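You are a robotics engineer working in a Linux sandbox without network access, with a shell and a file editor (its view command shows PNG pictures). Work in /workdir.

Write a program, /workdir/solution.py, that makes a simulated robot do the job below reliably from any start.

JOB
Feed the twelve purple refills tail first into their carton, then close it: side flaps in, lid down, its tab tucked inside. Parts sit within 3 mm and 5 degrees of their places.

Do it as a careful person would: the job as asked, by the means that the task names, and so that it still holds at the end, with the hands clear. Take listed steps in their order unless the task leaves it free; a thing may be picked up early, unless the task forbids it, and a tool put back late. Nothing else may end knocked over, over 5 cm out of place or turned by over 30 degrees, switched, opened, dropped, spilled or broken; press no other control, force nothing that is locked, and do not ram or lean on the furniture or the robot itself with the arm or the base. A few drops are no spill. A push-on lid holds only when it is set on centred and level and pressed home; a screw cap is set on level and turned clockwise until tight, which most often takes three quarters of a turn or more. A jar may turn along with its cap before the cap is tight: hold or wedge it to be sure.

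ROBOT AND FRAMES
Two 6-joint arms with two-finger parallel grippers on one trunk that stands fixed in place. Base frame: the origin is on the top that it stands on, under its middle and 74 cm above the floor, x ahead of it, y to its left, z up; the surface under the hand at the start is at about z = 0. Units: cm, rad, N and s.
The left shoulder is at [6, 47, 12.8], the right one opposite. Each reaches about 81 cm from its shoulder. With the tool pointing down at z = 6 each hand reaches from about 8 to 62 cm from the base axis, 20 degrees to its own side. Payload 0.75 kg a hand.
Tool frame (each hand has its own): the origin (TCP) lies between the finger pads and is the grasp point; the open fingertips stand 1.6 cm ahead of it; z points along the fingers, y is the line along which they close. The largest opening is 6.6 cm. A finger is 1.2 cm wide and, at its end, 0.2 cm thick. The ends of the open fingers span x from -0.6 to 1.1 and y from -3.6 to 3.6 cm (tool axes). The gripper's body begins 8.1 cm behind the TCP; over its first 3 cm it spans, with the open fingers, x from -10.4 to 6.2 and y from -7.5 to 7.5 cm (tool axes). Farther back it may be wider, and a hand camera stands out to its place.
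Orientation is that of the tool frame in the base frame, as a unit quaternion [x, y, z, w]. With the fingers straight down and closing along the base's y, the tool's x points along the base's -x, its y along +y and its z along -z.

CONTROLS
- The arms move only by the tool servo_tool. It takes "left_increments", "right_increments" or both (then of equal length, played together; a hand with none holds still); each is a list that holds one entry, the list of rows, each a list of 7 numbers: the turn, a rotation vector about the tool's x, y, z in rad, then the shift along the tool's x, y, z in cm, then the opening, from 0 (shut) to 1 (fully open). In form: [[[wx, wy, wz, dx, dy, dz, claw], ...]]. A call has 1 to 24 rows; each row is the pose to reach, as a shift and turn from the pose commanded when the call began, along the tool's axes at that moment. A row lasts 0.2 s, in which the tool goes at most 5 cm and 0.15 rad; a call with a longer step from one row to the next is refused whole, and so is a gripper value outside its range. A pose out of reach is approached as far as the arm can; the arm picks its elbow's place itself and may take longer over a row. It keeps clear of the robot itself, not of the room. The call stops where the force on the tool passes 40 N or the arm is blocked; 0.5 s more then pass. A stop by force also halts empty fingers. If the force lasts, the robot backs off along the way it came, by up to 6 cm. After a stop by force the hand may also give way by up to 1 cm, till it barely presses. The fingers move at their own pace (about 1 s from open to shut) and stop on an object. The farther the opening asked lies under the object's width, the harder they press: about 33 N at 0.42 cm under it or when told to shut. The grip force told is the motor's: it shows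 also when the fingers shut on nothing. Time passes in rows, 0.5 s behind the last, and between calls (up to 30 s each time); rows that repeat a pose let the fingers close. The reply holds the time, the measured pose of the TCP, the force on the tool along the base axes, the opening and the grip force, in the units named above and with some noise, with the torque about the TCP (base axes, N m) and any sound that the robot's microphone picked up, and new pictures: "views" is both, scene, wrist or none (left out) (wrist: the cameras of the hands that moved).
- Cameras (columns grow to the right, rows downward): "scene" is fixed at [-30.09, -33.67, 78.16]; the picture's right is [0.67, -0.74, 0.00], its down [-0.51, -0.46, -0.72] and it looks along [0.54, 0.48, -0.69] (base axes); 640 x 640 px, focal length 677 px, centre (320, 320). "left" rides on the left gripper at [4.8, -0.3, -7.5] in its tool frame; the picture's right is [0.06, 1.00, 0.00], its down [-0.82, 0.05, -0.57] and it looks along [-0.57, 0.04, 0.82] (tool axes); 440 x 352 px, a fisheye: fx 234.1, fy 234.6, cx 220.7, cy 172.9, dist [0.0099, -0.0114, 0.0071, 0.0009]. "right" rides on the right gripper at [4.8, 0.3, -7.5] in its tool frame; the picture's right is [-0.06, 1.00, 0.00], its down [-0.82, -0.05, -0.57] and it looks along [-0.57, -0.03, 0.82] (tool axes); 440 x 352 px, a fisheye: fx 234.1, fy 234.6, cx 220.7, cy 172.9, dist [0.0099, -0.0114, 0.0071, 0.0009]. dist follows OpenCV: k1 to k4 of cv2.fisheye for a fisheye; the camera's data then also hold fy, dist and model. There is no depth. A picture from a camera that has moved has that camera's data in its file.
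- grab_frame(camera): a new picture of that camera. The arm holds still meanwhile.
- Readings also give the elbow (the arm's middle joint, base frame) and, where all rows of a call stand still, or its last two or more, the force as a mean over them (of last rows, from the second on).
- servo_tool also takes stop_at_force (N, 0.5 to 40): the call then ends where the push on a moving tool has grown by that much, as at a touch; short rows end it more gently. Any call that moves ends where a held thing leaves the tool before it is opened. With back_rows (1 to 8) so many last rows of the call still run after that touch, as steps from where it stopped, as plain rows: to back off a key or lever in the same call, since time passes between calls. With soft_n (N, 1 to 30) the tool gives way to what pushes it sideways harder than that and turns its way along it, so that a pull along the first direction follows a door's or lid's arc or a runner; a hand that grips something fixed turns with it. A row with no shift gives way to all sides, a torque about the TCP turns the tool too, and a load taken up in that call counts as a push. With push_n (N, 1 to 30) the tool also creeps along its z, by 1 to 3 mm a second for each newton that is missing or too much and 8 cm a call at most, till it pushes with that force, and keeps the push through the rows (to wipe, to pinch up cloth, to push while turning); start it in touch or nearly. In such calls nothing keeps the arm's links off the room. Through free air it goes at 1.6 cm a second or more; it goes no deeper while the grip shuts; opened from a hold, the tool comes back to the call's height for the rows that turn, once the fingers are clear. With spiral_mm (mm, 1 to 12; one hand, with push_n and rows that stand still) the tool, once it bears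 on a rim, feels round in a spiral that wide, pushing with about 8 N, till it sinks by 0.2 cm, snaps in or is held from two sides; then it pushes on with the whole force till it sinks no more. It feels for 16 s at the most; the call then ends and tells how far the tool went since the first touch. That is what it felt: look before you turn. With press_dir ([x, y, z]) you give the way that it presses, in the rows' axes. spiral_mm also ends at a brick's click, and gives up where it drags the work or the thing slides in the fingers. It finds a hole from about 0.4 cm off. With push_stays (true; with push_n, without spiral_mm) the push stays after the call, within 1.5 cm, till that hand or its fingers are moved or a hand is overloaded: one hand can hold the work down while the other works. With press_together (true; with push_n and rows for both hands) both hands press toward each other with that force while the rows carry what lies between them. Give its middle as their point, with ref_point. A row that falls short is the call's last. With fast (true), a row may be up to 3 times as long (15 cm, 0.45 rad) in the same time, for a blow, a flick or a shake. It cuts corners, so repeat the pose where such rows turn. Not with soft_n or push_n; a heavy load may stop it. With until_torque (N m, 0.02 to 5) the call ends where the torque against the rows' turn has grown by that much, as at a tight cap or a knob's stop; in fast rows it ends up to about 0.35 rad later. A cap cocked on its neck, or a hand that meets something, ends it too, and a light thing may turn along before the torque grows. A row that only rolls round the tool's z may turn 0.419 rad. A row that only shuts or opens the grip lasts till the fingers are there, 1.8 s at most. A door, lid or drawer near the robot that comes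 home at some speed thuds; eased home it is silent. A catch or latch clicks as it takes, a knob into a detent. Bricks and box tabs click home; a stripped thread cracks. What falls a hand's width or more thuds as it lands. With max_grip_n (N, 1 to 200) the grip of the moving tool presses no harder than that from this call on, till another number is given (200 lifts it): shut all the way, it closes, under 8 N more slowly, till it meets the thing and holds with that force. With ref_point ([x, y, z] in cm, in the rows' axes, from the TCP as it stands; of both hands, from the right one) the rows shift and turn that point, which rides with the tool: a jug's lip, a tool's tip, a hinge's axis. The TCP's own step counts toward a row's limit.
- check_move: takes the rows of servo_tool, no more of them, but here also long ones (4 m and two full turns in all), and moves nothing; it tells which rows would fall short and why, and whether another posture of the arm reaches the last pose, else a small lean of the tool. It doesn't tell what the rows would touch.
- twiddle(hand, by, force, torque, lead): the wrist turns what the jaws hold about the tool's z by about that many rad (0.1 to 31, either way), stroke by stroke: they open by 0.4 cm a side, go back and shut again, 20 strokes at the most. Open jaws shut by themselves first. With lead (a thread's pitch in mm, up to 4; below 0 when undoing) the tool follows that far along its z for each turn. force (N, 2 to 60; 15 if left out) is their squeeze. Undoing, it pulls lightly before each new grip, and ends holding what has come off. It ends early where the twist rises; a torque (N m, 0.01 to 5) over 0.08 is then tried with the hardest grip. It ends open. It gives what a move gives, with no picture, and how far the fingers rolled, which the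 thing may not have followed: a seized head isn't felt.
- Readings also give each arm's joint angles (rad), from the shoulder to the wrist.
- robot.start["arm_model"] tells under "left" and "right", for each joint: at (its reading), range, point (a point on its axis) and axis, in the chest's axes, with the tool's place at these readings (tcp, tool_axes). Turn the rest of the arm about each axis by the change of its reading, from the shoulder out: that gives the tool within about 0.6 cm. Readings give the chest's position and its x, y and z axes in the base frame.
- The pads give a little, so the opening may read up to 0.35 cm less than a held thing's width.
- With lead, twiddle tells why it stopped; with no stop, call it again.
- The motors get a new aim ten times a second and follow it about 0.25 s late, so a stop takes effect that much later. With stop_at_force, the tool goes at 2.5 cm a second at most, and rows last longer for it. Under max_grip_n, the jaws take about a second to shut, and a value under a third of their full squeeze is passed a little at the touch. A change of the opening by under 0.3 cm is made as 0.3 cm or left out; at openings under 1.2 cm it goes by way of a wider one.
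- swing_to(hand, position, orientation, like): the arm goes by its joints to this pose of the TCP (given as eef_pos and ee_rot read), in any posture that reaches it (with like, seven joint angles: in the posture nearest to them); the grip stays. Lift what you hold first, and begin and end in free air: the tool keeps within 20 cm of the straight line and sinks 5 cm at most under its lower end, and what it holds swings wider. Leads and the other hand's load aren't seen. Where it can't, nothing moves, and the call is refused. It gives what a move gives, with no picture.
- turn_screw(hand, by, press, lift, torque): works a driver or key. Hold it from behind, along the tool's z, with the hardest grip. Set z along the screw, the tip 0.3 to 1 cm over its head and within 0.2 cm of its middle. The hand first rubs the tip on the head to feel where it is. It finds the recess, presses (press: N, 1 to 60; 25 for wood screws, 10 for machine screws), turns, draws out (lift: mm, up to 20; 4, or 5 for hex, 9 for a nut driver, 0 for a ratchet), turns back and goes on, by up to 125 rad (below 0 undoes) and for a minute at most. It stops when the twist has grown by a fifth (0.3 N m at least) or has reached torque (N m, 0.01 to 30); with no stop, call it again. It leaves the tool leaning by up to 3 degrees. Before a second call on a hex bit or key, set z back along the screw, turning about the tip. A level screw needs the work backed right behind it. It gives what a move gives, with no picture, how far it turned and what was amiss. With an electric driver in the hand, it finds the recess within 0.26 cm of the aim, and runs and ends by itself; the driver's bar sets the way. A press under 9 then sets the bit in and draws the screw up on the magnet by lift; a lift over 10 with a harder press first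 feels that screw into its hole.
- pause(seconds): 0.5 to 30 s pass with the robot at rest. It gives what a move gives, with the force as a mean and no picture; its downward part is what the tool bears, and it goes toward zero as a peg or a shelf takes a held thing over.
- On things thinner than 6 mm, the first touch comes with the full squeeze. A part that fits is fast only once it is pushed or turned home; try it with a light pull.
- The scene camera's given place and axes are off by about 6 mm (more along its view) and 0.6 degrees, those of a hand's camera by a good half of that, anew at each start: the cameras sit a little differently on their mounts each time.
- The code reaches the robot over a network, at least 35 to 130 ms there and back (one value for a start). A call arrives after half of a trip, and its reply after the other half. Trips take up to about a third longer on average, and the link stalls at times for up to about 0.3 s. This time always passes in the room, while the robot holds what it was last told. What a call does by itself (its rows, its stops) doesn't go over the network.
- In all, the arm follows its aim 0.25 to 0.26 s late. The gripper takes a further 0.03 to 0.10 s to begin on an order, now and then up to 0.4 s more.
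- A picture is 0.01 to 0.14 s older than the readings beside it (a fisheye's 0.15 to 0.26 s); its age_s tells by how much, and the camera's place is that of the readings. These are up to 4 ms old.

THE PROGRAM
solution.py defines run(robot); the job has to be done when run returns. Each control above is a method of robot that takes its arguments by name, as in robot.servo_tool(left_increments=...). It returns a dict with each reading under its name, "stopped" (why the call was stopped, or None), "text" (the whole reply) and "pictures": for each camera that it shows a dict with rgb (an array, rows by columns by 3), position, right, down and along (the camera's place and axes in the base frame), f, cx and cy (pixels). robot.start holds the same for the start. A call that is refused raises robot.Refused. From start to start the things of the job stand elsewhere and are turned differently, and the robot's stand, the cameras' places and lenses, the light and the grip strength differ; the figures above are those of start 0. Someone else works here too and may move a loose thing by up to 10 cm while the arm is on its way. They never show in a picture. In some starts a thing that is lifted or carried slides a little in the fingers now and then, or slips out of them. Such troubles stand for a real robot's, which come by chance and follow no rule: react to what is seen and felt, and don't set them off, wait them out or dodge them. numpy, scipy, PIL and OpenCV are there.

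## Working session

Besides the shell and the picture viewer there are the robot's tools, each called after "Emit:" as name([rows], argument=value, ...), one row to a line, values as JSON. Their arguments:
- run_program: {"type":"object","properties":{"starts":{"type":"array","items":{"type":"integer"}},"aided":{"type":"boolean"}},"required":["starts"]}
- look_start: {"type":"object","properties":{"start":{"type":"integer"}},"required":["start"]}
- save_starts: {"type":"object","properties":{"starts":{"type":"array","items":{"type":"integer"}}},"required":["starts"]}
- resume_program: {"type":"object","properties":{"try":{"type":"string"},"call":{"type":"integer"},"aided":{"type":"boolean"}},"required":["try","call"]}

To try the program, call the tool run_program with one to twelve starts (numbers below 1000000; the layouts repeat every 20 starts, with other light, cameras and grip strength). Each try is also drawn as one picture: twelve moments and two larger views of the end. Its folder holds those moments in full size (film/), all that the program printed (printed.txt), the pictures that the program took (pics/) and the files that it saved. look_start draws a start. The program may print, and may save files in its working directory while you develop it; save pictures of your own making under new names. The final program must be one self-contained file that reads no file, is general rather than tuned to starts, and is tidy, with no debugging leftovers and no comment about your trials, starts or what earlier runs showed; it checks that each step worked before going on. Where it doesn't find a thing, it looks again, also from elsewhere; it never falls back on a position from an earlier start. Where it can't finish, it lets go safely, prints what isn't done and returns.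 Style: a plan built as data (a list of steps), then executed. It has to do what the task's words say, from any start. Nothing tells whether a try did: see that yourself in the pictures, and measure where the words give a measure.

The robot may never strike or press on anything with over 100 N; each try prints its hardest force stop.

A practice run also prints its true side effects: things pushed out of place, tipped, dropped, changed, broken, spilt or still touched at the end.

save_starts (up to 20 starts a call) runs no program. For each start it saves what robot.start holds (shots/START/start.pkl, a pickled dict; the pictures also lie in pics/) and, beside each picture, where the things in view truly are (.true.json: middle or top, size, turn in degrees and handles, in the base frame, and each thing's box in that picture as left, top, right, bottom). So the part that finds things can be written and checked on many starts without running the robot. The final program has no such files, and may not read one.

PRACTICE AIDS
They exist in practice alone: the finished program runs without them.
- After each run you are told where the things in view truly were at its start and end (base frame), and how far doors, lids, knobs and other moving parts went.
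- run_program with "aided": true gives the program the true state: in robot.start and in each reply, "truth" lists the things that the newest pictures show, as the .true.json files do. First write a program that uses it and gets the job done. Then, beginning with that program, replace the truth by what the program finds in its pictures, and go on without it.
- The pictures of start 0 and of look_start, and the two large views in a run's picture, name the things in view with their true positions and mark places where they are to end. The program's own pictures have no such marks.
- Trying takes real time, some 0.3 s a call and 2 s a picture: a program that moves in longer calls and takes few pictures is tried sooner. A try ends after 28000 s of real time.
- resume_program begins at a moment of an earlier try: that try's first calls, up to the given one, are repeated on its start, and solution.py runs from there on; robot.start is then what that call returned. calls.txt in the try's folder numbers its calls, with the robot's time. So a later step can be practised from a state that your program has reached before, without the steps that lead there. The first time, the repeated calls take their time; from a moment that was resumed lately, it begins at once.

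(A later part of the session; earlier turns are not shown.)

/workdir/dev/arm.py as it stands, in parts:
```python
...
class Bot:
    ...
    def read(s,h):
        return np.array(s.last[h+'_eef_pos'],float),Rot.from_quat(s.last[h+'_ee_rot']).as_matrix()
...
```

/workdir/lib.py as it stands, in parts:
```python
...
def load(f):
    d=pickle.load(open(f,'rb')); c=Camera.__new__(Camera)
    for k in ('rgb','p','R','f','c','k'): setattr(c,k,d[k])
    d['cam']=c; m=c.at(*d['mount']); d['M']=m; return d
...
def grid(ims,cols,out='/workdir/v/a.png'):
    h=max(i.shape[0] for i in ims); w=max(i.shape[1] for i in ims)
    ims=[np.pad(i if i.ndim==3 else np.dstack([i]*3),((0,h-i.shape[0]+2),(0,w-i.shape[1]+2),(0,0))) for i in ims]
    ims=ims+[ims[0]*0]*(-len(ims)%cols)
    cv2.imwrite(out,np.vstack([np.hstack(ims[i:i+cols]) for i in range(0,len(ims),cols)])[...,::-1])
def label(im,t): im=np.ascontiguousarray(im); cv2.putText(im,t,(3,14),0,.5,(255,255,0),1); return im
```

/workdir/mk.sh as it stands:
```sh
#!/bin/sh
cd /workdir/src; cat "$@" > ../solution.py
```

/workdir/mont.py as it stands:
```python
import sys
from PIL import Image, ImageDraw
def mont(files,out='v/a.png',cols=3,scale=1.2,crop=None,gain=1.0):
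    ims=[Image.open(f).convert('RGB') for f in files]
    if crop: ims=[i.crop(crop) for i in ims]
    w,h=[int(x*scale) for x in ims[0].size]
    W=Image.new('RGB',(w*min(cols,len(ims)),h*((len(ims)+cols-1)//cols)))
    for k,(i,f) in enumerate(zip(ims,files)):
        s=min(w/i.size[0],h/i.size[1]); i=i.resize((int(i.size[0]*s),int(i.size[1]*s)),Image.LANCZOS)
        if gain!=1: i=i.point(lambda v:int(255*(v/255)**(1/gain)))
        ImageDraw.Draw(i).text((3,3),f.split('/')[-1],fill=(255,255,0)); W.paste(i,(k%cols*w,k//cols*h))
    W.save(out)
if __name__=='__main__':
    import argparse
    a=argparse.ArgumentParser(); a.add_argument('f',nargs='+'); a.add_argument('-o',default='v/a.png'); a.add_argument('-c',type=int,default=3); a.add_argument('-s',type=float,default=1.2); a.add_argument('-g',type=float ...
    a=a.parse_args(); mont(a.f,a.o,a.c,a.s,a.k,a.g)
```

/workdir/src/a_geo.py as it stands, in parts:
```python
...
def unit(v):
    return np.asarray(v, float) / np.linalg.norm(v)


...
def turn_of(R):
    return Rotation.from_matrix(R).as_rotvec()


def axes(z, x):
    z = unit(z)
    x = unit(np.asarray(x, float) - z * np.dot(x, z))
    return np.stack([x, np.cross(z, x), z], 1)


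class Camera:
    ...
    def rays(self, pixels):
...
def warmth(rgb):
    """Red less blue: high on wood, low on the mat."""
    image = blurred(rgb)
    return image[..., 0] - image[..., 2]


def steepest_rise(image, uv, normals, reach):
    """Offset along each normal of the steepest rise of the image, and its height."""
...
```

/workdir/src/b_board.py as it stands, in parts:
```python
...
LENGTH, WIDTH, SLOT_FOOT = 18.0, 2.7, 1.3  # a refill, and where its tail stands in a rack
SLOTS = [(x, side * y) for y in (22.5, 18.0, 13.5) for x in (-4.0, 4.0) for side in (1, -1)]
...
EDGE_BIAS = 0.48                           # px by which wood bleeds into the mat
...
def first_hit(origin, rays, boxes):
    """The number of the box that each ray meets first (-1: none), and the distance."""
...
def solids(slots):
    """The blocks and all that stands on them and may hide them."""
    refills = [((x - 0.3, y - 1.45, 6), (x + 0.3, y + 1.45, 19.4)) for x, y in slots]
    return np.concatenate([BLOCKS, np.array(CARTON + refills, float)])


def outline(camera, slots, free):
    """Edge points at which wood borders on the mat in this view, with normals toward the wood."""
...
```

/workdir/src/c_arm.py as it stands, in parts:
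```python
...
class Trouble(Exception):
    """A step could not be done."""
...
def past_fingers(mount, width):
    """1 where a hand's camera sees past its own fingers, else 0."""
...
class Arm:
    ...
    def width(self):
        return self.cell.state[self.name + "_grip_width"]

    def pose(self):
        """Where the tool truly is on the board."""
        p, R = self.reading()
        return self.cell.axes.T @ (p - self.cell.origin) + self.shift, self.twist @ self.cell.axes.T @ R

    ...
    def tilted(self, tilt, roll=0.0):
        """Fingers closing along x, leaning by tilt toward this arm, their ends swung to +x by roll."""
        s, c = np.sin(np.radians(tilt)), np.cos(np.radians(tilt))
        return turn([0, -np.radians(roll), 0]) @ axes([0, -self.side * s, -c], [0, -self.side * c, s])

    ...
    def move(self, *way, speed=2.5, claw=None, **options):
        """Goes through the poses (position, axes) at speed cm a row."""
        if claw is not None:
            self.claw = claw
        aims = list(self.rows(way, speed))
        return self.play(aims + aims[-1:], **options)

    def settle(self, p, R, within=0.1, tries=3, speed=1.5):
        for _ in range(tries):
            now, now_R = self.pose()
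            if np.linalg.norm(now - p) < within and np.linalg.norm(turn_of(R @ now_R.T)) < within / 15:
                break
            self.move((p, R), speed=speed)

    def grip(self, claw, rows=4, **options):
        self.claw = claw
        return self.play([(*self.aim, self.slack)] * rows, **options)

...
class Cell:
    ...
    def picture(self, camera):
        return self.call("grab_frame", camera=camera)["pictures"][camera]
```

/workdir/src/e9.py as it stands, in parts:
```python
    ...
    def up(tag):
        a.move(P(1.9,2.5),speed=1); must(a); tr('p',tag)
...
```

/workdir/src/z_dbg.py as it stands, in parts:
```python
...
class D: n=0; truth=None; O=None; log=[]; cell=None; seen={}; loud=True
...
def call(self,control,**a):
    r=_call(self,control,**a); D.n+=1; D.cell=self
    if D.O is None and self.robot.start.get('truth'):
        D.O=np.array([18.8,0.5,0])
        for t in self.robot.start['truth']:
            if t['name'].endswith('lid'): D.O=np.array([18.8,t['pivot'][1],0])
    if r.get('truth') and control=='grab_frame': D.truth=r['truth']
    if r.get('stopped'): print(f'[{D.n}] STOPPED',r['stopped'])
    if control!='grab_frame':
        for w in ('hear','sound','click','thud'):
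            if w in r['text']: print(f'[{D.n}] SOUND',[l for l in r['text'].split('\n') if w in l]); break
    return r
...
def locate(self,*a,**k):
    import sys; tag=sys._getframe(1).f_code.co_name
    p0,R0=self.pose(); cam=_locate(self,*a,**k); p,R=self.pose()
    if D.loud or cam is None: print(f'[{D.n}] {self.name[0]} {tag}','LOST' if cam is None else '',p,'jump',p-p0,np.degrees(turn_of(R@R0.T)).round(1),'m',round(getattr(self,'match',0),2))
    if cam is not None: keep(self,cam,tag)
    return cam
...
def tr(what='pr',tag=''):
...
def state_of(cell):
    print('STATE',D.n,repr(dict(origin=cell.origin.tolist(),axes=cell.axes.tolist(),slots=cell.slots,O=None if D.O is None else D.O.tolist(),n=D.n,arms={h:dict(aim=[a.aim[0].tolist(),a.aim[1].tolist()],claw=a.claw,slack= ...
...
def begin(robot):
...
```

View /workdir/v/a.png

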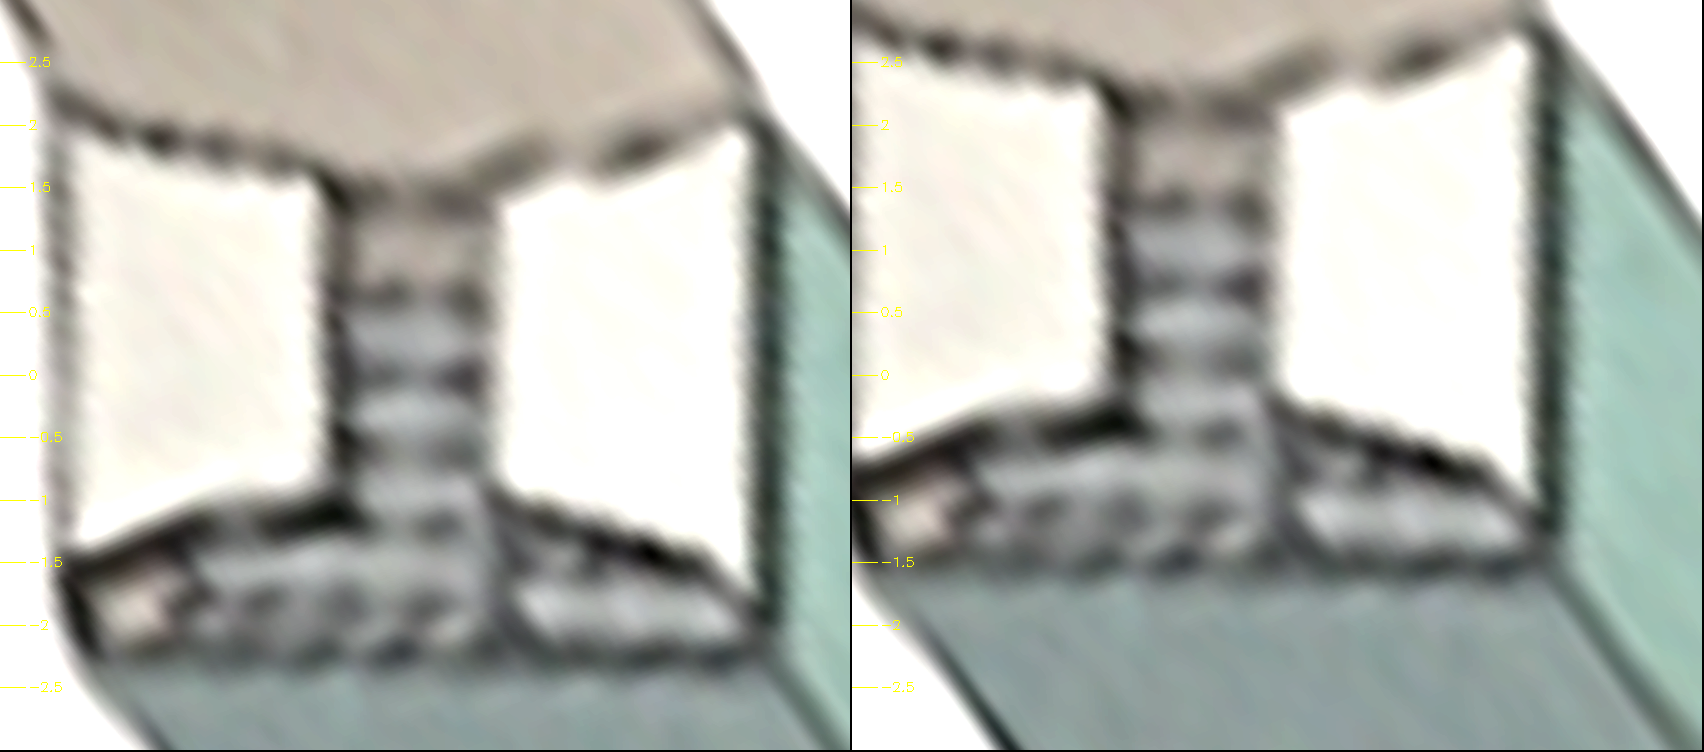

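```bash
cd /workdir; cat > src/e5.py <<'E'
def run(robot):
    D.loud=False
    cell=begin(robot); L,Rr=cell.arms.values()
    for a in (L,Rr): a.move(([0,25*a.side,29],a.tilted(40)))
    try: fill(cell)
    except Trouble as e: print('TROUBLE',e); cell.picture('scene'); tr()
    state_of(cell)
def must(a):
    if a.locate() is None: raise Trouble('lost')
def sink(a,pose):
    for attempt in range(4):
        z=a.pose()[0][2]
        if a.move(pose,speed=.5,stop_at_force=14): return True
        if attempt and z-a.pose()[0][2]<.3: break
    return False
def fill(cell):
    L,Rr=cell.arms.values()
    for i,(sx,sy) in enumerate(SLOTS):
        a,o=(L,Rr) if sy>0 else (Rr,L); sg=a.side; R=a.tilted(40); k=i//2
        g=np.array([sx,sy+.5*sg,18.9])
        a.move(([sx,sy,26],R),(g+[0,0,3.4],R),claw=.4); must(a); a.settle(g+[0,0,3.4],R,.3,1)
        a.move((g,R),speed=1.2); must(a); a.settle(g,R,.15,2)
        a.grip(0,5); p,Rt=a.pose()
        if a.width()<.03: raise Trouble('missed')
        foot=Rt.T@(np.array([sx,sy,SLOT_FOOT])-p); foot[1]=0; up=Rt.T@[0,0,1.]; up[1]=0; up=unit(up)
        cell.slots.remove((sx,sy))
        def held(f,lean=0):
            Q=axes([np.sin(np.radians(lean)),0,np.cos(np.radians(lean))],[0,1,0])@axes(up,R.T@[0,1,0]).T
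            return np.array(f,float)-Q@foot,Q
        def say(tag):
            p,Rt=a.pose(); c=p+Rt@(foot+9*up); t=min((np.array(t['centre'])-D.O for t in D.truth if 'refill' in t['name']),key=lambda v:np.linalg.norm(v-c),default=c*np.nan)
            print(i,tag,'foot',p+Rt@foot,'lean',np.degrees(Rt@up)[:2].round(1),'w',a.width(),'t-p',(t-c).round(2),'m',round(a.match,2),end=' | ' if tag=='over' else '\n')
            if a.width()<.03: raise Trouble('dropped')
        a.move((p+[0,0,6],Rt),speed=1.2)
        xf=1.55-.62*k; xe=max(xf-.5,-1.55); y=-1.33*sg; ye=y*.6
        a.move(held([sx,sy,24.5]),held([-.5,6*sg,24.5]),held([xe,0,24]))
        must(a); a.settle(*held([xe,ye,22.5]),.2,2); must(a); say('over')
        a.move(held([xe,ye,21]),speed=1); a.settle(*held([xe,ye,21]),.1)
        for z,x,yy,look in ((18.5,xe,ye,0),(15.5,xe,y,1),(12,xe,y,0),(8,xe,y,1),(4.5,xe,y,1)):
            ok=sink(a,held([x,yy,z]))
            if look: must(a)
            if not ok: say('jam'); tr(); raise Trouble('jam')
        a.settle(*held([xf,y,4.2 if k==0 else 3.8]),.07,speed=.3); must(a); say('down')
        a.grip(.12,4); p,Rt=a.pose(); a.move((p+[0,0,2.5],Rt),speed=1); a.move(([0,0,26],R),claw=1); must(a); tr('r')
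        a.move(([0,25*sg,29],R))
E
sed -i "s/if r.get('stopped'): print(f'\[{D.n}\] STOPPED',r\['stopped'\])/if r.get('stopped'): print(f'[{D.n}] STOP',r['stopped'][:70])/" src/z_dbg.py
./mk.sh a_geo.py b_board.py c_arm.py z_dbg.py e5.py
```

```text
(no output)
```

Emit:
run_program(starts=[0,1,2], aided=true)

```text
start 0: the program ran to its end; ended at 284 s after 220 calls; force stops 0; side effects: dozen refill is still touched; picture: runs/014_start0/film.png
truly, at the start (base frame, cm): purple ink refill middle [14.8, 14.0, 10.3], turned 180.0 degrees; purple ink refill middle [22.8, 14.0, 10.3], turned 180.0 degrees; purple ink refill middle [14.8, 18.5, 10.3], turned 180.0 degrees; purple ink refill middle [22.8, 18.5, 10.3], turned 180.0 degrees; purple ink refill middle [14.8, 23.0, 10.3], turned 180.0 degrees; purple ink refill middle [22.8, 23.0, 10.3], turned 180.0 degrees; purple ink refill middle [14.8, -13.0, 10.3], turned 180.0 degrees; purple ink refill middle [22.8, -13.0, 10.3], turned 180.0 degrees; purple ink refill middle [14.8, -17.5, 10.3], turned 180.0 degrees; purple ink refill middle [22.8, -17.5, 10.3], turned 180.0 degrees; purple ink refill middle [14.8, -22.0, 10.3], turned 180.0 degrees; purple ink refill middle [22.8, -22.0, 10.3], turned 180.0 degrees; purple ink carton tuck tab middle [23.4, 0.5, 24.1], turned to 12.0 degrees (shut 100.0, open 0.0); purple ink carton lid middle [22.0, 0.5, 21.7], turned to 122.0 degrees (shut 0.0, open 150.0); purple ink carton right flap middle [19.0, -2.7, 21.0], turned to 118.0 degrees (shut 0.0, open 140.0); purple ink carton left flap middle [19.0, 3.6, 21.1], turned to 112.0 degrees (shut 0.0, open 140.0)
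truly, at the end (base frame, cm): purple ink refill middle [14.8, 14.0, 10.3], turned 177.0 degrees; purple ink refill middle [22.8, 14.0, 10.3], turned 177.0 degrees; purple ink refill middle [19.9, -0.7, 10.5], turned 180.0 degrees; purple ink refill middle [18.9, -2.2, 31.9], turned -75.0 degrees; purple ink refill middle [17.5, -0.7, 10.5], turned -1.0 degrees; purple ink refill middle [20.6, -0.4, 10.5], turned 178.0 degrees; purple ink refill middle [14.8, -13.0, 10.3], turned 177.0 degrees; purple ink refill middle [22.8, -13.0, 10.3], turned 177.0 degrees; purple ink refill middle [19.2, 1.7, 10.5], turned 179.0 degrees; purple ink refill middle [22.8, -17.5, 10.3], turned 177.0 degrees; purple ink refill middle [17.2, 1.8, 10.5], turned -1.0 degrees; purple ink refill middle [20.3, 1.6, 10.5], turned 180.0 degrees; purple ink carton tuck tab middle [23.7, 0.6, 24.0], turned to 12.0 degrees (shut 100.0, open 0.0); purple ink carton lid middle [22.2, 0.6, 21.6], turned to 125.9 degrees (shut 0.0, open 150.0); purple ink carton right flap middle [19.0, -2.6, 21.0], turned to 118.1 degrees (shut 0.0, open 140.0); purple ink carton left flap middle [19.0, 3.6, 21.1], turned to 112.1 degrees (shut 0.0, open 140.0)
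truly, parts that move: purple ink carton tuck tab turns from 100 (shut) to 0 (open) degrees: 12 at the start, 12 to 12 on the way, 12 at the end; purple ink carton lid turns from 0 (shut) to 150 (open) degrees: 122 at the start, 121.9 to 127.6 on the way, 125.9 at the end; purple ink carton right flap turns from 0 (shut) to 140 (open) degrees: 118 at the start, 118 to 118.1 on the way, 118.1 at the end; purple ink carton left flap turns from 0 (shut) to 140 (open) degrees: 112 at the start, 112 to 112.1 on the way, 112.1 at the end
0 over foot [ 1.35 -0.92 22.56] lean [-0.1 -0.9] w 0.1 t-p [ 0.16  0.17 -0.16] m 0.84 | 0 down foot [ 1.58 -1.57  4.19] lean [-0.   0.2] w 0.1 t-p [0.02 0.13 0.01] m 0.99
[44]     (1.6 -1.3 10.5|90)
1 over foot [ 1.44  0.93 22.49] lean [-0.2  0. ] w 0.1 t-p [ 0.09  0.06 -0.09] m 0.97 | 1 down foot [1.64 1.44 4.1 ] lean [-0.1 -0.3] w 0.1 t-p [-0.12  0.01  0.1 ] m 1.0
[77]     (-0.1 -1.1 10.3|102) (-0.4 1.1 10.4|101)
2 over foot [ 0.49 -0.45 22.44] lean [-0.5 -0.4] w 0.1 t-p [ 0.2  -0.09 -0.24] m 0.99 | 2 down foot [ 0.94 -1.26  3.96] lean [-0.  -0.3] w 0.1 t-p [ 0.06  0.01 -0.06] m 0.99
[109]     (1.1 -1 10.5|90) (-0.8 -1.3 10.4|98) (-1 1.2 10.4|97)
3 over foot [ 0.55  0.82 22.34] lean [-0.   0.5] w 0.13 t-p [ 0.06  0.01 -0.04] m 0.98 | 3 down foot [0.9  1.18 3.81] lean [0.2 0.2] w 0.13 t-p [-0.03 -0.12 -0.01] m 1.0
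[142]     (1.7 -1 10.5|87) (-0.8 -1.2 10.4|98) (1.4 1 10.5|87) (-1 1.3 10.4|97)
4 over foot [-0.29 -0.95 22.51] lean [-0.  -0.1] w 0.07 t-p [ 0.29 -0.23 -0.11] m 0.98 | 4 down foot [ 0.03 -1.15  3.85] lean [ 0.4 -0.5] w 0.07 t-p [ 0.01 -0.07 -0.03] m 0.91
[172]     (1.7 -1.1 10.5|87) (0.1 -1.3 10.5|90) (-1.3 -1.3 10.5|95) (1.4 0.9 10.5|87) (-1.6 1.2 10.5|94)
5 over foot [-0.18  0.33 22.32] lean [-0.2  0.7] w 0.1 t-p [-0.19  0.06 -0.22] m 1.0 | 5 down foot [0.43 1.44 3.74] lean [ 0.1 -0.2] w 0.1 t-p [-0.04 -0.01  0.04] m 0.93
[207]     (1.8 -0.9 10.5|88) (1.1 -1.2 10.5|87) (-1.3 -1.2 10.5|95) (1.4 1.1 10.5|87) (0.4 1.2 10.5|90) (-1.6 1.3 10.5|94)
[219] l must LOST [-0.44 -0.26 40.18] jump [0. 0. 0.] [-0.  0. -0.] m 1.0
TROUBLE lost
[220]    {'hinge': [2.1, 0.1, 20.1], 'left flap': 112.1, 'lid': 125.9, 'right flap': 118.1, 'tuck tab': 12.0} (1.8 -0.9 10.5|88) (1.1 -1.2 10.5|87) (0.1 -2.7 31.9|92) (-1.3 -1.2 10.5|95) (1.5 1.1 10.5|87) (0.4 1.2 10.5|90) (-1.6 1.3 10.5|94)

start 1: the program ran to its end; ended at 270 s after 217 calls; force stops 0; side effects: none; picture: runs/014_start1/film.png
truly, at the start (base frame, cm): purple ink refill middle [14.8, 14.0, 10.3], turned -180.0 degrees; purple ink refill middle [22.8, 14.0, 10.3], turned -180.0 degrees; purple ink refill middle [14.8, 18.5, 10.3], turned -180.0 degrees; purple ink refill middle [22.8, 18.5, 10.3], turned -180.0 degrees; purple ink refill middle [14.8, 23.0, 10.3], turned -180.0 degrees; purple ink refill middle [22.8, 23.0, 10.3], turned -180.0 degrees; purple ink refill middle [14.8, -13.0, 10.3], turned -180.0 degrees; purple ink refill middle [22.8, -13.0, 10.3], turned -180.0 degrees; purple ink refill middle [14.8, -17.5, 10.3], turned -180.0 degrees; purple ink refill middle [22.8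, -17.5, 10.3], turned -180.0 degrees; purple ink refill middle [14.8, -22.0, 10.3], turned -180.0 degrees; purple ink refill middle [22.8, -22.0, 10.3], turned -180.0 degrees; purple ink carton tuck tab middle [23.4, 0.5, 24.1], turned to 12.0 degrees (shut 100.0, open 0.0); purple ink carton lid middle [22.0, 0.5, 21.7], turned to 122.0 degrees (shut 0.0, open 150.0); purple ink carton left flap middle [18.9, 3.6, 21.1], turned to 112.0 degrees (shut 0.0, open 140.0); purple ink carton right flap middle [19.0, -2.7, 21.0], turned to 118.0 degrees (shut 0.0, open 140.0)
truly, at the end (base frame, cm): purple ink refill middle [14.8, 14.0, 10.3], turned -180.0 degrees; purple ink refill middle [22.8, 14.0, 10.3], turned -180.0 degrees; purple ink refill middle [19.8, -0.7, 10.5], turned 176.0 degrees; purple ink refill middle [22.8, 18.5, 10.3], turned -180.0 degrees; purple ink refill middle [20.5, -0.3, 10.5], turned 177.0 degrees; purple ink refill middle [14.8, -13.0, 10.3], turned -180.0 degrees; purple ink refill middle [22.8, -13.0, 10.3], turned -180.0 degrees; purple ink refill middle [18.8, 1.6, 10.5], turned 0.0 degrees; purple ink refill middle [22.8, -17.5, 10.3], turned -180.0 degrees; purple ink refill middle [17.5, 1.8, 10.5], turned 0.0 degrees; purple ink refill middle [20.2, 1.8, 10.5], turned 178.0 degrees; purple ink carton left flap middle [18.9, 3.6, 21.1], turned to 112.1 degrees (shut 0.0, open 140.0); purple ink carton lid middle [22.1, 0.6, 21.6], turned to 123.9 degrees (shut 0.0, open 150.0); purple ink carton tuck tab middle [23.5, 0.6, 24.1], turned to 12.0 degrees (shut 100.0, open 0.0); purple ink refill carton middle [18.8, 0.6, 10.7], turned -90.0 degrees; purple ink carton right flap middle [18.9, -2.6, 21.0], turned to 118.1 degrees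 (shut 0.0, open 140.0)
truly, parts that move: purple ink carton tuck tab turns from 100 (shut) to 0 (open) degrees: 12 at the start, 12 to 12 on the way, 12 at the end; purple ink carton lid turns from 0 (shut) to 150 (open) degrees: 122 at the start, 121.8 to 125.6 on the way, 123.9 at the end; purple ink carton left flap turns from 0 (shut) to 140 (open) degrees: 112 at the start, 112 to 112.1 on the way, 112.1 at the end; purple ink carton right flap turns from 0 (shut) to 140 (open) degrees: 118 at the start, 118 to 118.1 on the way, 118.1 at the end
0 over foot [ 1.02 -1.25 22.52] lean [-0.   0.3] w 0.12 t-p [ 0.18  0.01 -0.22] m 0.98 | 0 down foot [ 1.67 -1.39  4.19] lean [0.1 0.1] w 0.12 t-p [ 0.02 -0.12  0.11] m 0.99
[45]     (-0.3 -1.2 10.3|103)
1 over foot [ 1.24  0.7  22.47] lean [-0.2 -0.1] w 0.09 t-p [-0.    0.31 -0.17] m 0.95 | 1 down foot [1.58 1.22 3.96] lean [ 0.2 -0.2] w 0.09 t-p [-0.01  0.11  0.04] m 0.99
[80]     (-0.7 -1.2 10.4|100) (-0.3 1.1 10.3|102)
2 over foot [ 0.23 -0.89 22.52] lean [0.2 0. ] w 0.09 t-p [ 0.25 -0.01 -0.22] m 0.97 | 2 down foot [ 0.95 -1.39  3.71] lean [-0.2 -0. ] w 0.09 t-p [ 0.08 -0.   -0.01] m 1.0
[113]     (0.9 -0.9 10.5|90) (-1 -1.3 10.4|98) (-0.8 1.2 10.4|99)
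3 over foot [ 0.63  0.77 22.23] lean [-0.3  0.5] w 0.09 t-p [ 0.21  0.35 -0.13] m 1.0 | 3 down foot [0.91 1.26 3.75] lean [-0.   0.4] w 0.09 t-p [-0.   -0.12 -0.05] m 0.99
[144]     (1.7 -0.8 10.5|87) (-1.1 -1.2 10.4|97) (1 1.3 10.5|90) (-0.8 1.3 10.4|98)
4 over foot [-0.34 -0.85 22.4 ] lean [0.3 0.1] w 0.09 t-p [ 0.09 -0.07 -0.2 ] m 0.98 | 4 down foot [ 0.24 -1.42  3.76] lean [0.1 0.1] w 0.09 t-p [-0.05  0.    0.18] m 0.91
[177]     (1.7 -0.9 10.5|87) (0.1 -1.2 10.5|90) (-1.3 -1.3 10.5|96) (1 1.2 10.5|90) (-1.1 1.2 10.5|96)
5 over foot [-0.03  0.96 22.36] lean [0.1 0.1] w 0.09 t-p [-0.09  0.22 -0.06] m 1.0 | 5 down foot [0.1  1.29 3.59] lean [0.5 0.3] w 0.09 t-p [ 0.02 -0.14 -0.04] m 0.9
[210]     (1.7 -0.8 10.5|87) (1 -1.2 10.5|87) (-1.5 -1.2 10.5|95) (1.4 1.3 10.5|87) (0 1.1 10.5|90) (-1.3 1.3 10.5|95)
[216] l must LOST [ 4.04 18.42 19.2 ] jump [0. 0. 0.] [-0. -0.  0.] m 0.99
TROUBLE lost
[217]    {'carton': ([0.0, 0.1, 10.7], -90.0, 0), 'hinge': [2.0, 0.1, 20.1], 'left flap': 112.1, 'lid': 123.9, 'tuck tab': 12.0} (1.7 -0.8 10.5|87) (1 -1.2 10.5|87) (-1.5 -1.2 10.5|95) (1.4 1.3 10.5|87) (0 1.1 10.5|90) (-1.3 1.3 10.5|95)

start 2: the program ran to its end; ended at 279 s after 223 calls; force stops 0; side effects: dozen refill is still touched; picture: runs/014_start2/film.png
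truly, at the start (base frame, cm): purple ink refill middle [14.8, 14.0, 10.3], turned -180.0 degrees; purple ink refill middle [22.8, 14.0, 10.3], turned -180.0 degrees; purple ink refill middle [14.8, 18.5, 10.3], turned -180.0 degrees; purple ink refill middle [22.8, 18.5, 10.3], turned -180.0 degrees; purple ink refill middle [14.8, 23.0, 10.3], turned -180.0 degrees; purple ink refill middle [22.8, 23.0, 10.3], turned -180.0 degrees; purple ink refill middle [14.8, -13.0, 10.3], turned -180.0 degrees; purple ink refill middle [22.8, -13.0, 10.3], turned -180.0 degrees; purple ink refill middle [14.8, -17.5, 10.3], turned -180.0 degrees; purple ink refill middle [22.8, -17.5, 10.3], turned -180.0 degrees; purple ink refill middle [14.8, -22.0, 10.3], turned -180.0 degrees; purple ink refill middle [22.8, -22.0, 10.3], turned -180.0 degrees; purple ink carton tuck tab middle [23.4, 0.5, 24.1], turned to 12.0 degrees (shut 100.0, open 0.0); purple ink carton lid middle [22.0, 0.5, 21.7], turned to 122.0 degrees (shut 0.0, open 150.0); purple ink carton left flap middle [18.9, 3.6, 21.1], turned to 112.0 degrees (shut 0.0, open 140.0); purple ink carton right flap middle [19.0, -2.7, 21.0], turned to 118.0 degrees (shut 0.0, open 140.0)
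truly, at the end (base frame, cm): purple ink refill middle [14.8, 14.0, 10.3], turned 13.0 degrees; purple ink refill middle [22.8, 14.0, 10.3], turned 13.0 degrees; purple ink refill middle [19.5, -0.5, 10.5], turned -179.0 degrees; purple ink refill middle [18.0, 0.5, 32.0], turned 84.0 degrees; purple ink refill middle [20.8, -0.2, 10.5], turned -9.0 degrees; purple ink refill middle [20.2, -0.7, 10.5], turned -180.0 degrees; purple ink refill middle [14.8, -13.0, 10.3], turned 8.0 degrees; purple ink refill middle [22.8, -13.0, 10.3], turned 8.0 degrees; purple ink refill middle [19.1, 1.8, 10.5], turned -180.0 degrees; purple ink refill middle [22.8, -17.5, 10.3], turned 7.0 degrees; purple ink refill middle [20.4, 1.8, 10.5], turned -178.0 degrees; purple ink refill middle [19.9, 1.5, 10.5], turned -179.0 degrees; purple ink carton tuck tab middle [23.4, 0.6, 24.2], turned to 12.0 degrees (shut 100.0, open 0.0); purple ink carton lid middle [22.1, 0.6, 21.7], turned to 120.8 degrees (shut 0.0, open 150.0); purple ink carton left flap middle [19.0, 3.7, 21.1], turned to 112.1 degrees (shut 0.0, open 140.0); purple ink carton right flap middle [19.0, -2.6, 21.0], turned to 118.1 degrees (shut 0.0, open 140.0)
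truly, parts that move: purple ink carton tuck tab turns from 100 (shut) to 0 (open) degrees: 12 at the start, 12 to 12 on the way, 12 at the end; purple ink carton lid turns from 0 (shut) to 150 (open) degrees: 122 at the start, 120.8 to 122 on the way, 120.8 at the end; purple ink carton left flap turns from 0 (shut) to 140 (open) degrees: 112 at the start, 112 to 112.1 on the way, 112.1 at the end; purple ink carton right flap turns from 0 (shut) to 140 (open) degrees: 118 at the start, 118 to 118.1 on the way, 118.1 at the end
0 over foot [ 1.19 -0.8  22.45] lean [0.2 0.1] w 0.11 t-p [ 0.18  0.08 -0.05] m 1.0 | 0 down foot [ 1.48 -1.25  4.01] lean [ 0.1 -0.3] w 0.11 t-p [-0.   -0.    0.09] m 1.0
[43]     (1.8 -0.9 10.5|88)
1 over foot [ 0.93  0.77 22.58] lean [ 0.3 -0. ] w 0.07 t-p [ 0.23  0.03 -0.18] m 0.99 | 1 down foot [1.21 1.32 4.19] lean [0.5 0.3] w 0.07 t-p [ 0.   -0.06  0.01] m 1.0
[76]     (2 -0.8 10.5|90) (1.5 1.1 10.5|87)
2 over foot [ 0.69 -0.95 22.56] lean [ 0.4 -0.1] w 0.11 t-p [-0.06  0.07 -0.16] m 0.98 | 2 down foot [ 1.05 -1.26  3.68] lean [-0.2 -0.2] w 0.11 t-p [ 0.08 -0.11  0.02] m 0.99
[110]     (2 -0.9 10.5|90) (1 -1.3 10.5|90) (1.5 1.2 10.5|88)
3 over foot [ 0.71  0.49 22.28] lean [-0.4  0.4] w 0.11 t-p [-0.14  0.05 -0.08] m 0.99 | 3 down foot [0.87 0.92 3.55] lean [0.3 0.4] w 0.11 t-p [-0.01  0.11  0.15] m 0.99
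[142]     (2 -0.7 10.5|90) (1.3 -1.2 10.5|90) (1.5 1.3 10.5|90) (0.9 1 10.5|90)
4 over foot [-0.5  -0.56 22.26] lean [ 0.3 -0.3] w 0.07 t-p [ 0.15 -0.19 -0.16] m 0.99 | 4 down foot [ 0.59 -1.3   3.85] lean [-0.5 -0.1] w 0.07 t-p [-0.    0.02  0.05] m 0.95
[177]     (2 -0.9 10.5|90) (1.4 -1.3 10.5|89) (0.6 -1.2 10.5|90) (1.6 1.2 10.5|90) (0.9 0.9 10.5|90)
5 over foot [-0.26  0.95 22.51] lean [-0.2 -0.4] w 0.07 t-p [-0.01  0.32 -0.21] m 0.95 | 5 down foot [0.44 1.42 3.6 ] lean [ 0.  -0.5] w 0.07 t-p [ 0.06 -0.03  0.13] m 0.99
[210]     (2 -0.7 10.5|90) (1.4 -1.2 10.5|90) (0.7 -1 10.5|90) (1.6 1.3 10.5|90) (1.1 1 10.5|90) (0.3 1.3 10.5|90)
[222] l must LOST [-0.51 -0.45 41.01] jump [0. 0. 0.] [ 0. -0. -0.] m 0.97
TROUBLE lost
[223]    {'hinge': [2.1, 0.1, 20.1], 'left flap': 112.1, 'lid': 120.8, 'right flap': 118.1, 'tuck tab': 12.0} (2 -0.7 10.5|90) (1.4 -1.2 10.5|90) (0.7 -1 10.5|90) (-0.8 0 32|90) (1.6 1.3 10.5|90) (1.1 1 10.5|90) (0.3 1.3 10.5|90)
```

```bash
cd /workdir; python mont.py $(ls runs/014_start0/pics/*left.png | tail -2) $(ls runs/014_start1/pics/*left.png | tail -2) $(ls runs/014_start2/pics/*left.png | tail -2)  -c 3 -s 1.35 -g 1.3
```

```text
(no output)
```

View /workdir/v/a.png

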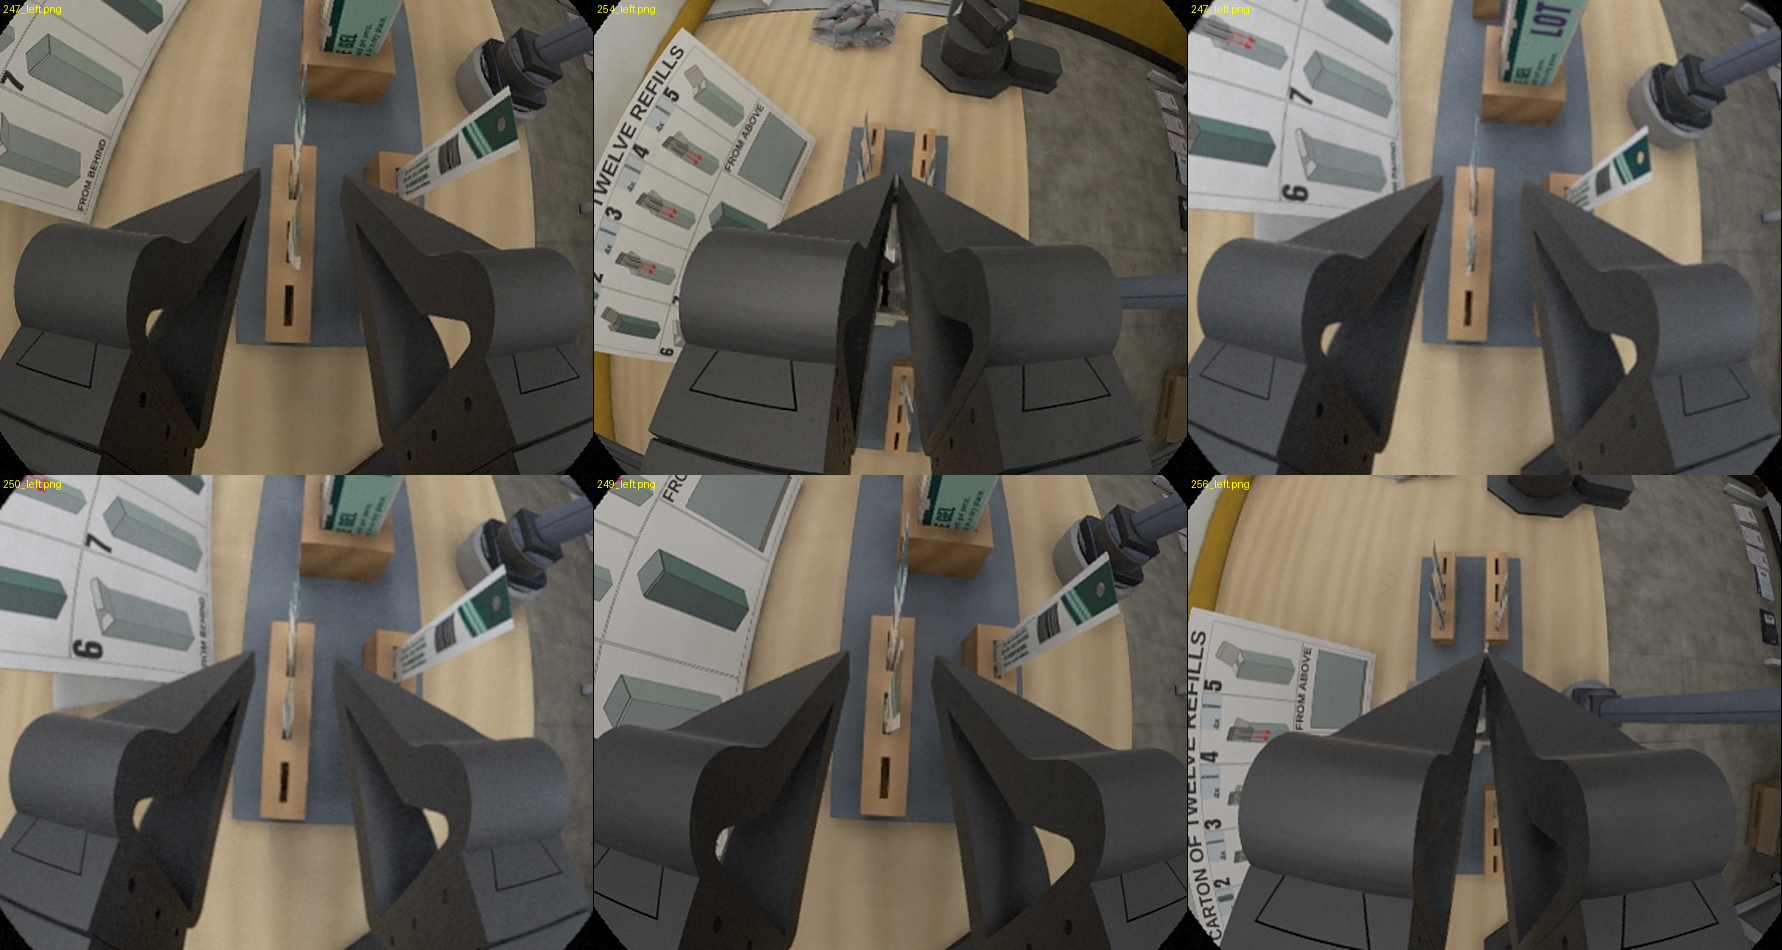

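```bash
cd /workdir; cat > ov.py <<'E'
exec(open('/workdir/lib.py').read())
def overlay(d,s=2):
    c=d['cam']; free=past_fingers(d['M'],d['state'][d['arm']+'_grip_width'])
    P,uv,n=outline(c,d['slots'],free); im=cv2.resize((255*(c.rgb/255)**.75).astype(np.uint8),None,fx=s,fy=s,interpolation=cv2.INTER_CUBIC)
    off,rise=steepest_rise(warmth(c.rgb),uv,n,2)
    for q,o in zip(uv,off): cv2.circle(im,tuple(int(round((x+.5)*s-.5)) for x in q),1,(0,255,0) if abs(o-EDGE_BIAS)<.7 else (255,0,0),-1)
    return im,len(P)
def corr(d):
    st=d['state']; h=d['arm']; p=np.array(st[h+'_eef_pos'])-d['O']; R=Rotation.from_quat(st[h+'_ee_rot']).as_matrix()
    return d['pose'][0]-p,np.degrees(turn_of(d['pose'][1]@R.T))
if __name__=='__main__':
    ims=[]
    for f in sys.argv[1:]:
        d=load(f); im,n=overlay(d,1.4); ims.append(label(im,f.split('/')[-1][:6]+' n=%d'%n)); print(f,d['pose'][0],*corr(d),n)
    grid(ims,3)
E
python ov.py $(ls runs/014_start0/*_l_*.pkl | tail -3) $(ls runs/014_start1/*_l_*.pkl | tail -1) $(ls runs/014_start2/*_l_*.pkl | tail -2); python - <<'E'
exec(open('/workdir/ov.py').read().split("if __name__")[0])
for f in sorted(glob.glob('/workdir/runs/014_start0/*_l_*.pkl')):
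    d=load(f); print(f[-16:-9],d['pose'][0],*corr(d),overlay(d)[1])
E
```

```text
runs/014_start0/0172_l_must.pkl [ 0.12  0.11 26.22] [-0.23 -0.11 -0.63] [ 1.19 -5.06 -2.16] 292
runs/014_start0/0210_l_must.pkl [ 4.28 19.02 21.8 ] [-0.04  0.65 -1.07] [ 2.33 -3.83 -2.4 ] 126
runs/014_start0/0213_l_must.pkl [ 3.93 18.29 18.85] [-0.23  0.42 -1.1 ] [ 0.77 -3.78 -2.99] 75
runs/014_start1/0213_l_must.pkl [ 3.77 18.12 22.4 ] [0.29 0.58 0.06] [-0.79  3.66  1.45] 165
runs/014_start2/0213_l_must.pkl [ 3.77 17.92 22.13] [ 0.01 -0.29  0.32] [-2.15  4.13  4.44] 189
runs/014_start2/0216_l_must.pkl [ 4.24 18.42 18.55] [ 0.11 -0.49 -0.3 ] [-2.38  4.09  4.77] 87
0004_l_ [ 1.2  19.57 28.62] [ 0.45  0.05 -0.82] [ 3.14 -4.55 -2.16] 256
0006_l_ [-0.15 20.06 30.08] [ 0.31 -0.04 -0.94] [ 2.72 -4.14 -1.17] 283
/0015_l [-4.15 23.12 22.36] [ 0.25  0.01 -0.87] [ 2.66 -4.54 -1.91] 187
/0017_l [-4.13 23.11 18.77] [ 0.13  0.07 -0.92] [ 2.7  -4.47 -2.49] 171
/0023_l [ 1.04 -0.11 41.51] [-0.25 -0.31 -0.5 ] [ 0.91 -4.85  0.14] 92
/0026_l [ 1.33 -0.73 39.88] [-0.04 -0.84 -0.49] [ 1.49 -4.68 -0.13] 127
/0031_l [ 1.05 -0.39 32.84] [ 0.02 -0.55 -0.65] [ 1.5  -5.03 -1.41] 144
/0034_l [ 0.69 -0.68 25.23] [-0.18 -0.45 -0.62] [ 1.45 -4.98 -2.15] 136
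/0036_l [ 0.79 -0.62 22.11] [-0.3  -0.29 -0.7 ] [ 1.29 -4.97 -2.61] 97
/0040_l [ 1.57 -1.03 21.51] [-0.29 -0.35 -0.71] [ 1.27 -4.84 -2.51] 81
/0044_l [ 0.12 -0.04 25.95] [-0.18 -0.41 -0.63] [ 1.28 -5.08 -2.14] 295
/0080_l [ 4.55 23.17 21.62] [-0.14  0.13 -1.08] [ 3.85 -3.39 -2.36] 160
/0083_l [ 3.83 23.06 18.9 ] [-0.21  0.14 -1.13] [ 3.87 -3.26 -2.8 ] 166
/0088_l [ 1.02 -0.86 41.73] [ 0.08 -0.6  -0.38] [ 1.11 -4.31  0.15] 72
/0091_l [ 0.32 -0.   40.01] [-0.08 -0.56 -0.44] [ 1.19 -4.68 -0.  ] 94
/0096_l [ 0.49 -0.63 32.91] [-0.06 -0.6  -0.64] [ 1.44 -4.98 -0.99] 148
/0099_l [ 0.23 -0.21 25.24] [-0.17 -0.25 -0.82] [ 1.15 -4.94 -2.11] 144
/0101_l [ 0.3  -0.79 22.42] [-0.23 -0.33 -0.73] [ 1.11 -4.8  -2.47] 132
/0105_l [ 0.94 -0.78 21.53] [-0.31 -0.38 -0.65] [ 1.37 -4.92 -2.51] 92
/0109_l [ 0.25  0.06 25.98] [-0.16 -0.35 -0.65] [ 1.32 -5.05 -2.04] 285
/0145_l [-3.44 18.66 22.41] [ 0.17 -0.05 -0.77] [ 2.1  -4.7  -2.13] 211
/0148_l [-4.19 18.45 18.75] [ 0.1  -0.05 -0.77] [ 2.17 -4.93 -2.52] 195
/0153_l [-0.2  -0.7  41.58] [-0.01 -0.39 -0.45] [ 0.75 -4.6  -0.06] 76
/0155_l [-0.3 -0.5 40.4] [-0.13 -0.46 -0.5 ] [ 0.97 -4.65  0.33] 83
/0159_l [-0.07 -0.98 33.41] [ 0.03 -0.67 -0.59] [ 1.47 -4.86 -1.16] 129
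/0162_l [-0.54 -0.46 25.73] [-0.2  -0.4  -0.68] [ 1.24 -5.08 -2.27] 156
/0164_l [-0.49 -0.79 22.48] [-0.29 -0.37 -0.67] [ 1.07 -5.04 -2.56] 136
/0168_l [ 0.15 -0.82 21.69] [-0.28 -0.31 -0.68] [ 1.29 -4.86 -2.6 ] 126
/0172_l [ 0.12  0.11 26.22] [-0.23 -0.11 -0.63] [ 1.19 -5.06 -2.16] 292
/0210_l [ 4.28 19.02 21.8 ] [-0.04  0.65 -1.07] [ 2.33 -3.83 -2.4 ] 126
/0213_l [ 3.93 18.29 18.85] [-0.23  0.42 -1.1 ] [ 0.77 -3.78 -2.99] 75
```

View /workdir/v/a.png

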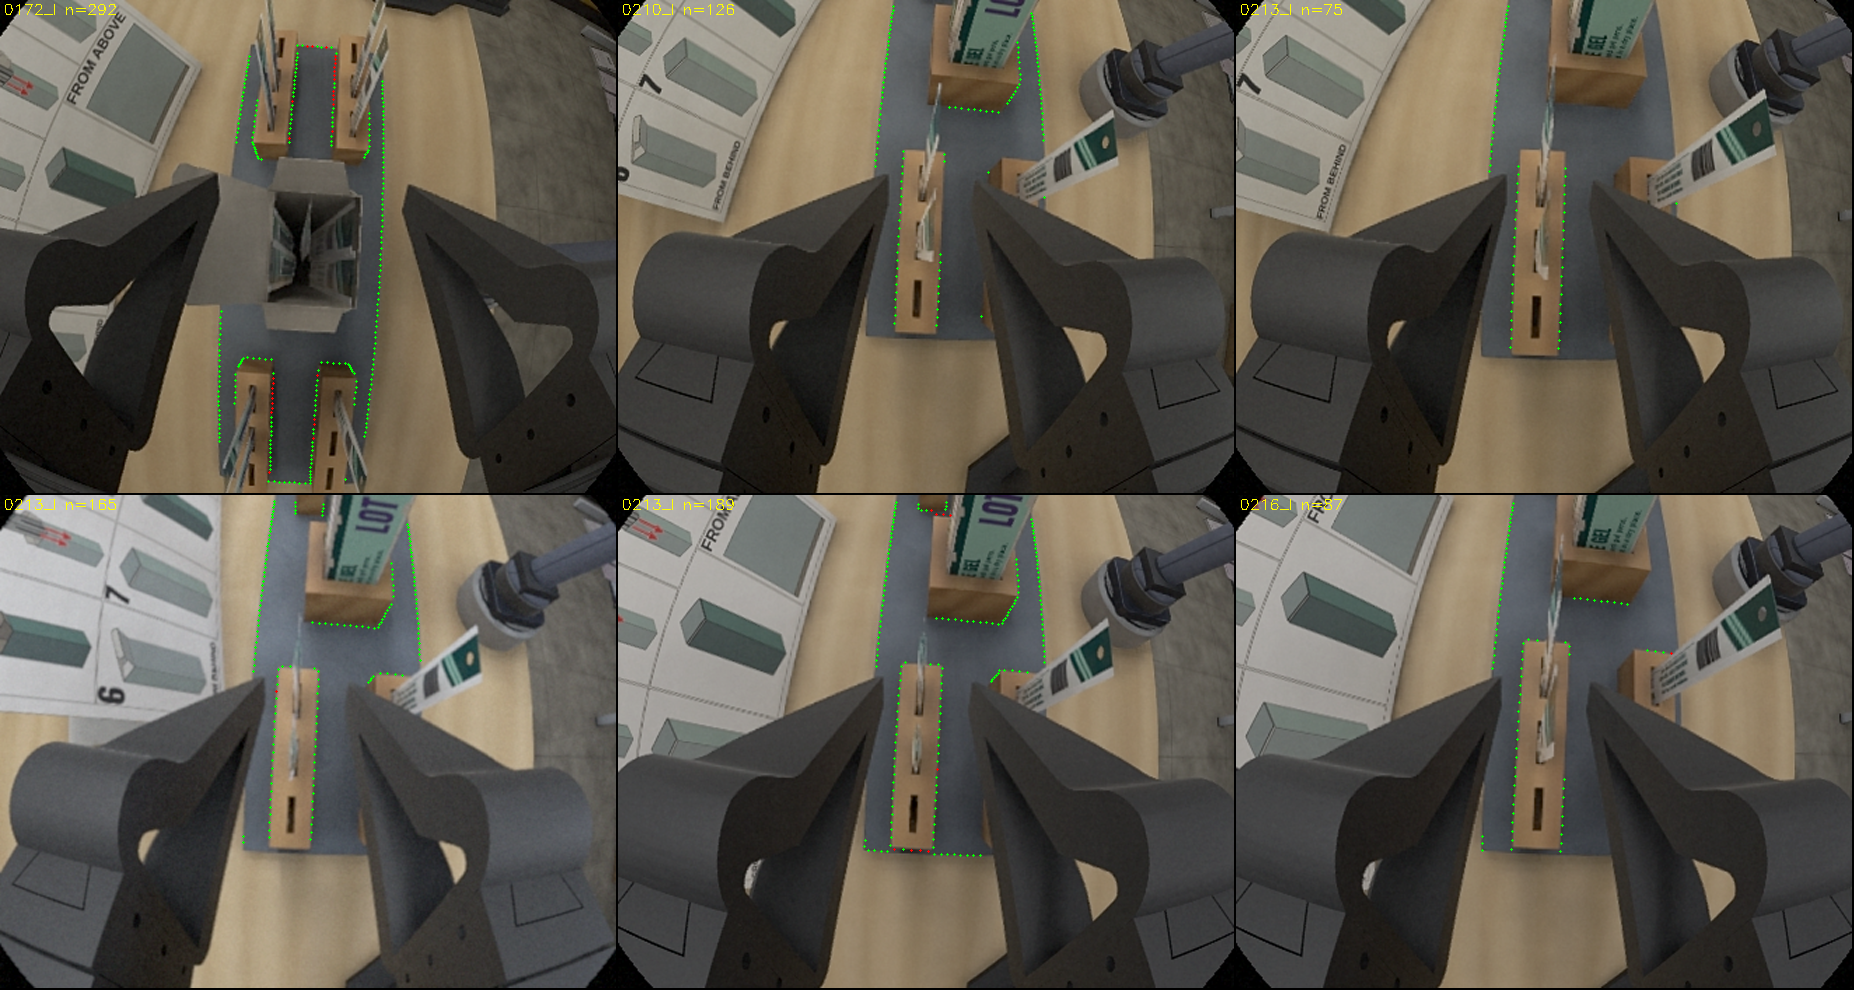

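```bash
cd /workdir; python - <<'E'
exec(open('/workdir/ov.py').read().split("if __name__")[0])
d=load('runs/014_start0/0213_l_must.pkl'); c=d['cam']; print(c.p,d['slots'],d['state']['left_grip_width'])
free=past_fingers(d['M'],d['state']['left_grip_width'])
v,u=np.mgrid[:352:2,:440:2]; h=first_hit(c.p,c.rays(np.stack([u,v],-1).reshape(-1,2)),solids(d['slots']))[0].reshape(u.shape)
col=np.random.RandomState(1).randint(40,255,(40,3)).astype(np.uint8)
grid([c.rgb,(free*255).astype(np.uint8),cv2.resize(col[h],None,fx=2,fy=2,interpolation=0)],3)
E
```

```text
[ 4.39 19.4  27.68] [(4.0, 18.0), (4.0, -18.0), (-4.0, 13.5), (-4.0, -13.5), (4.0, 13.5), (4.0, -13.5)] 2.71
```

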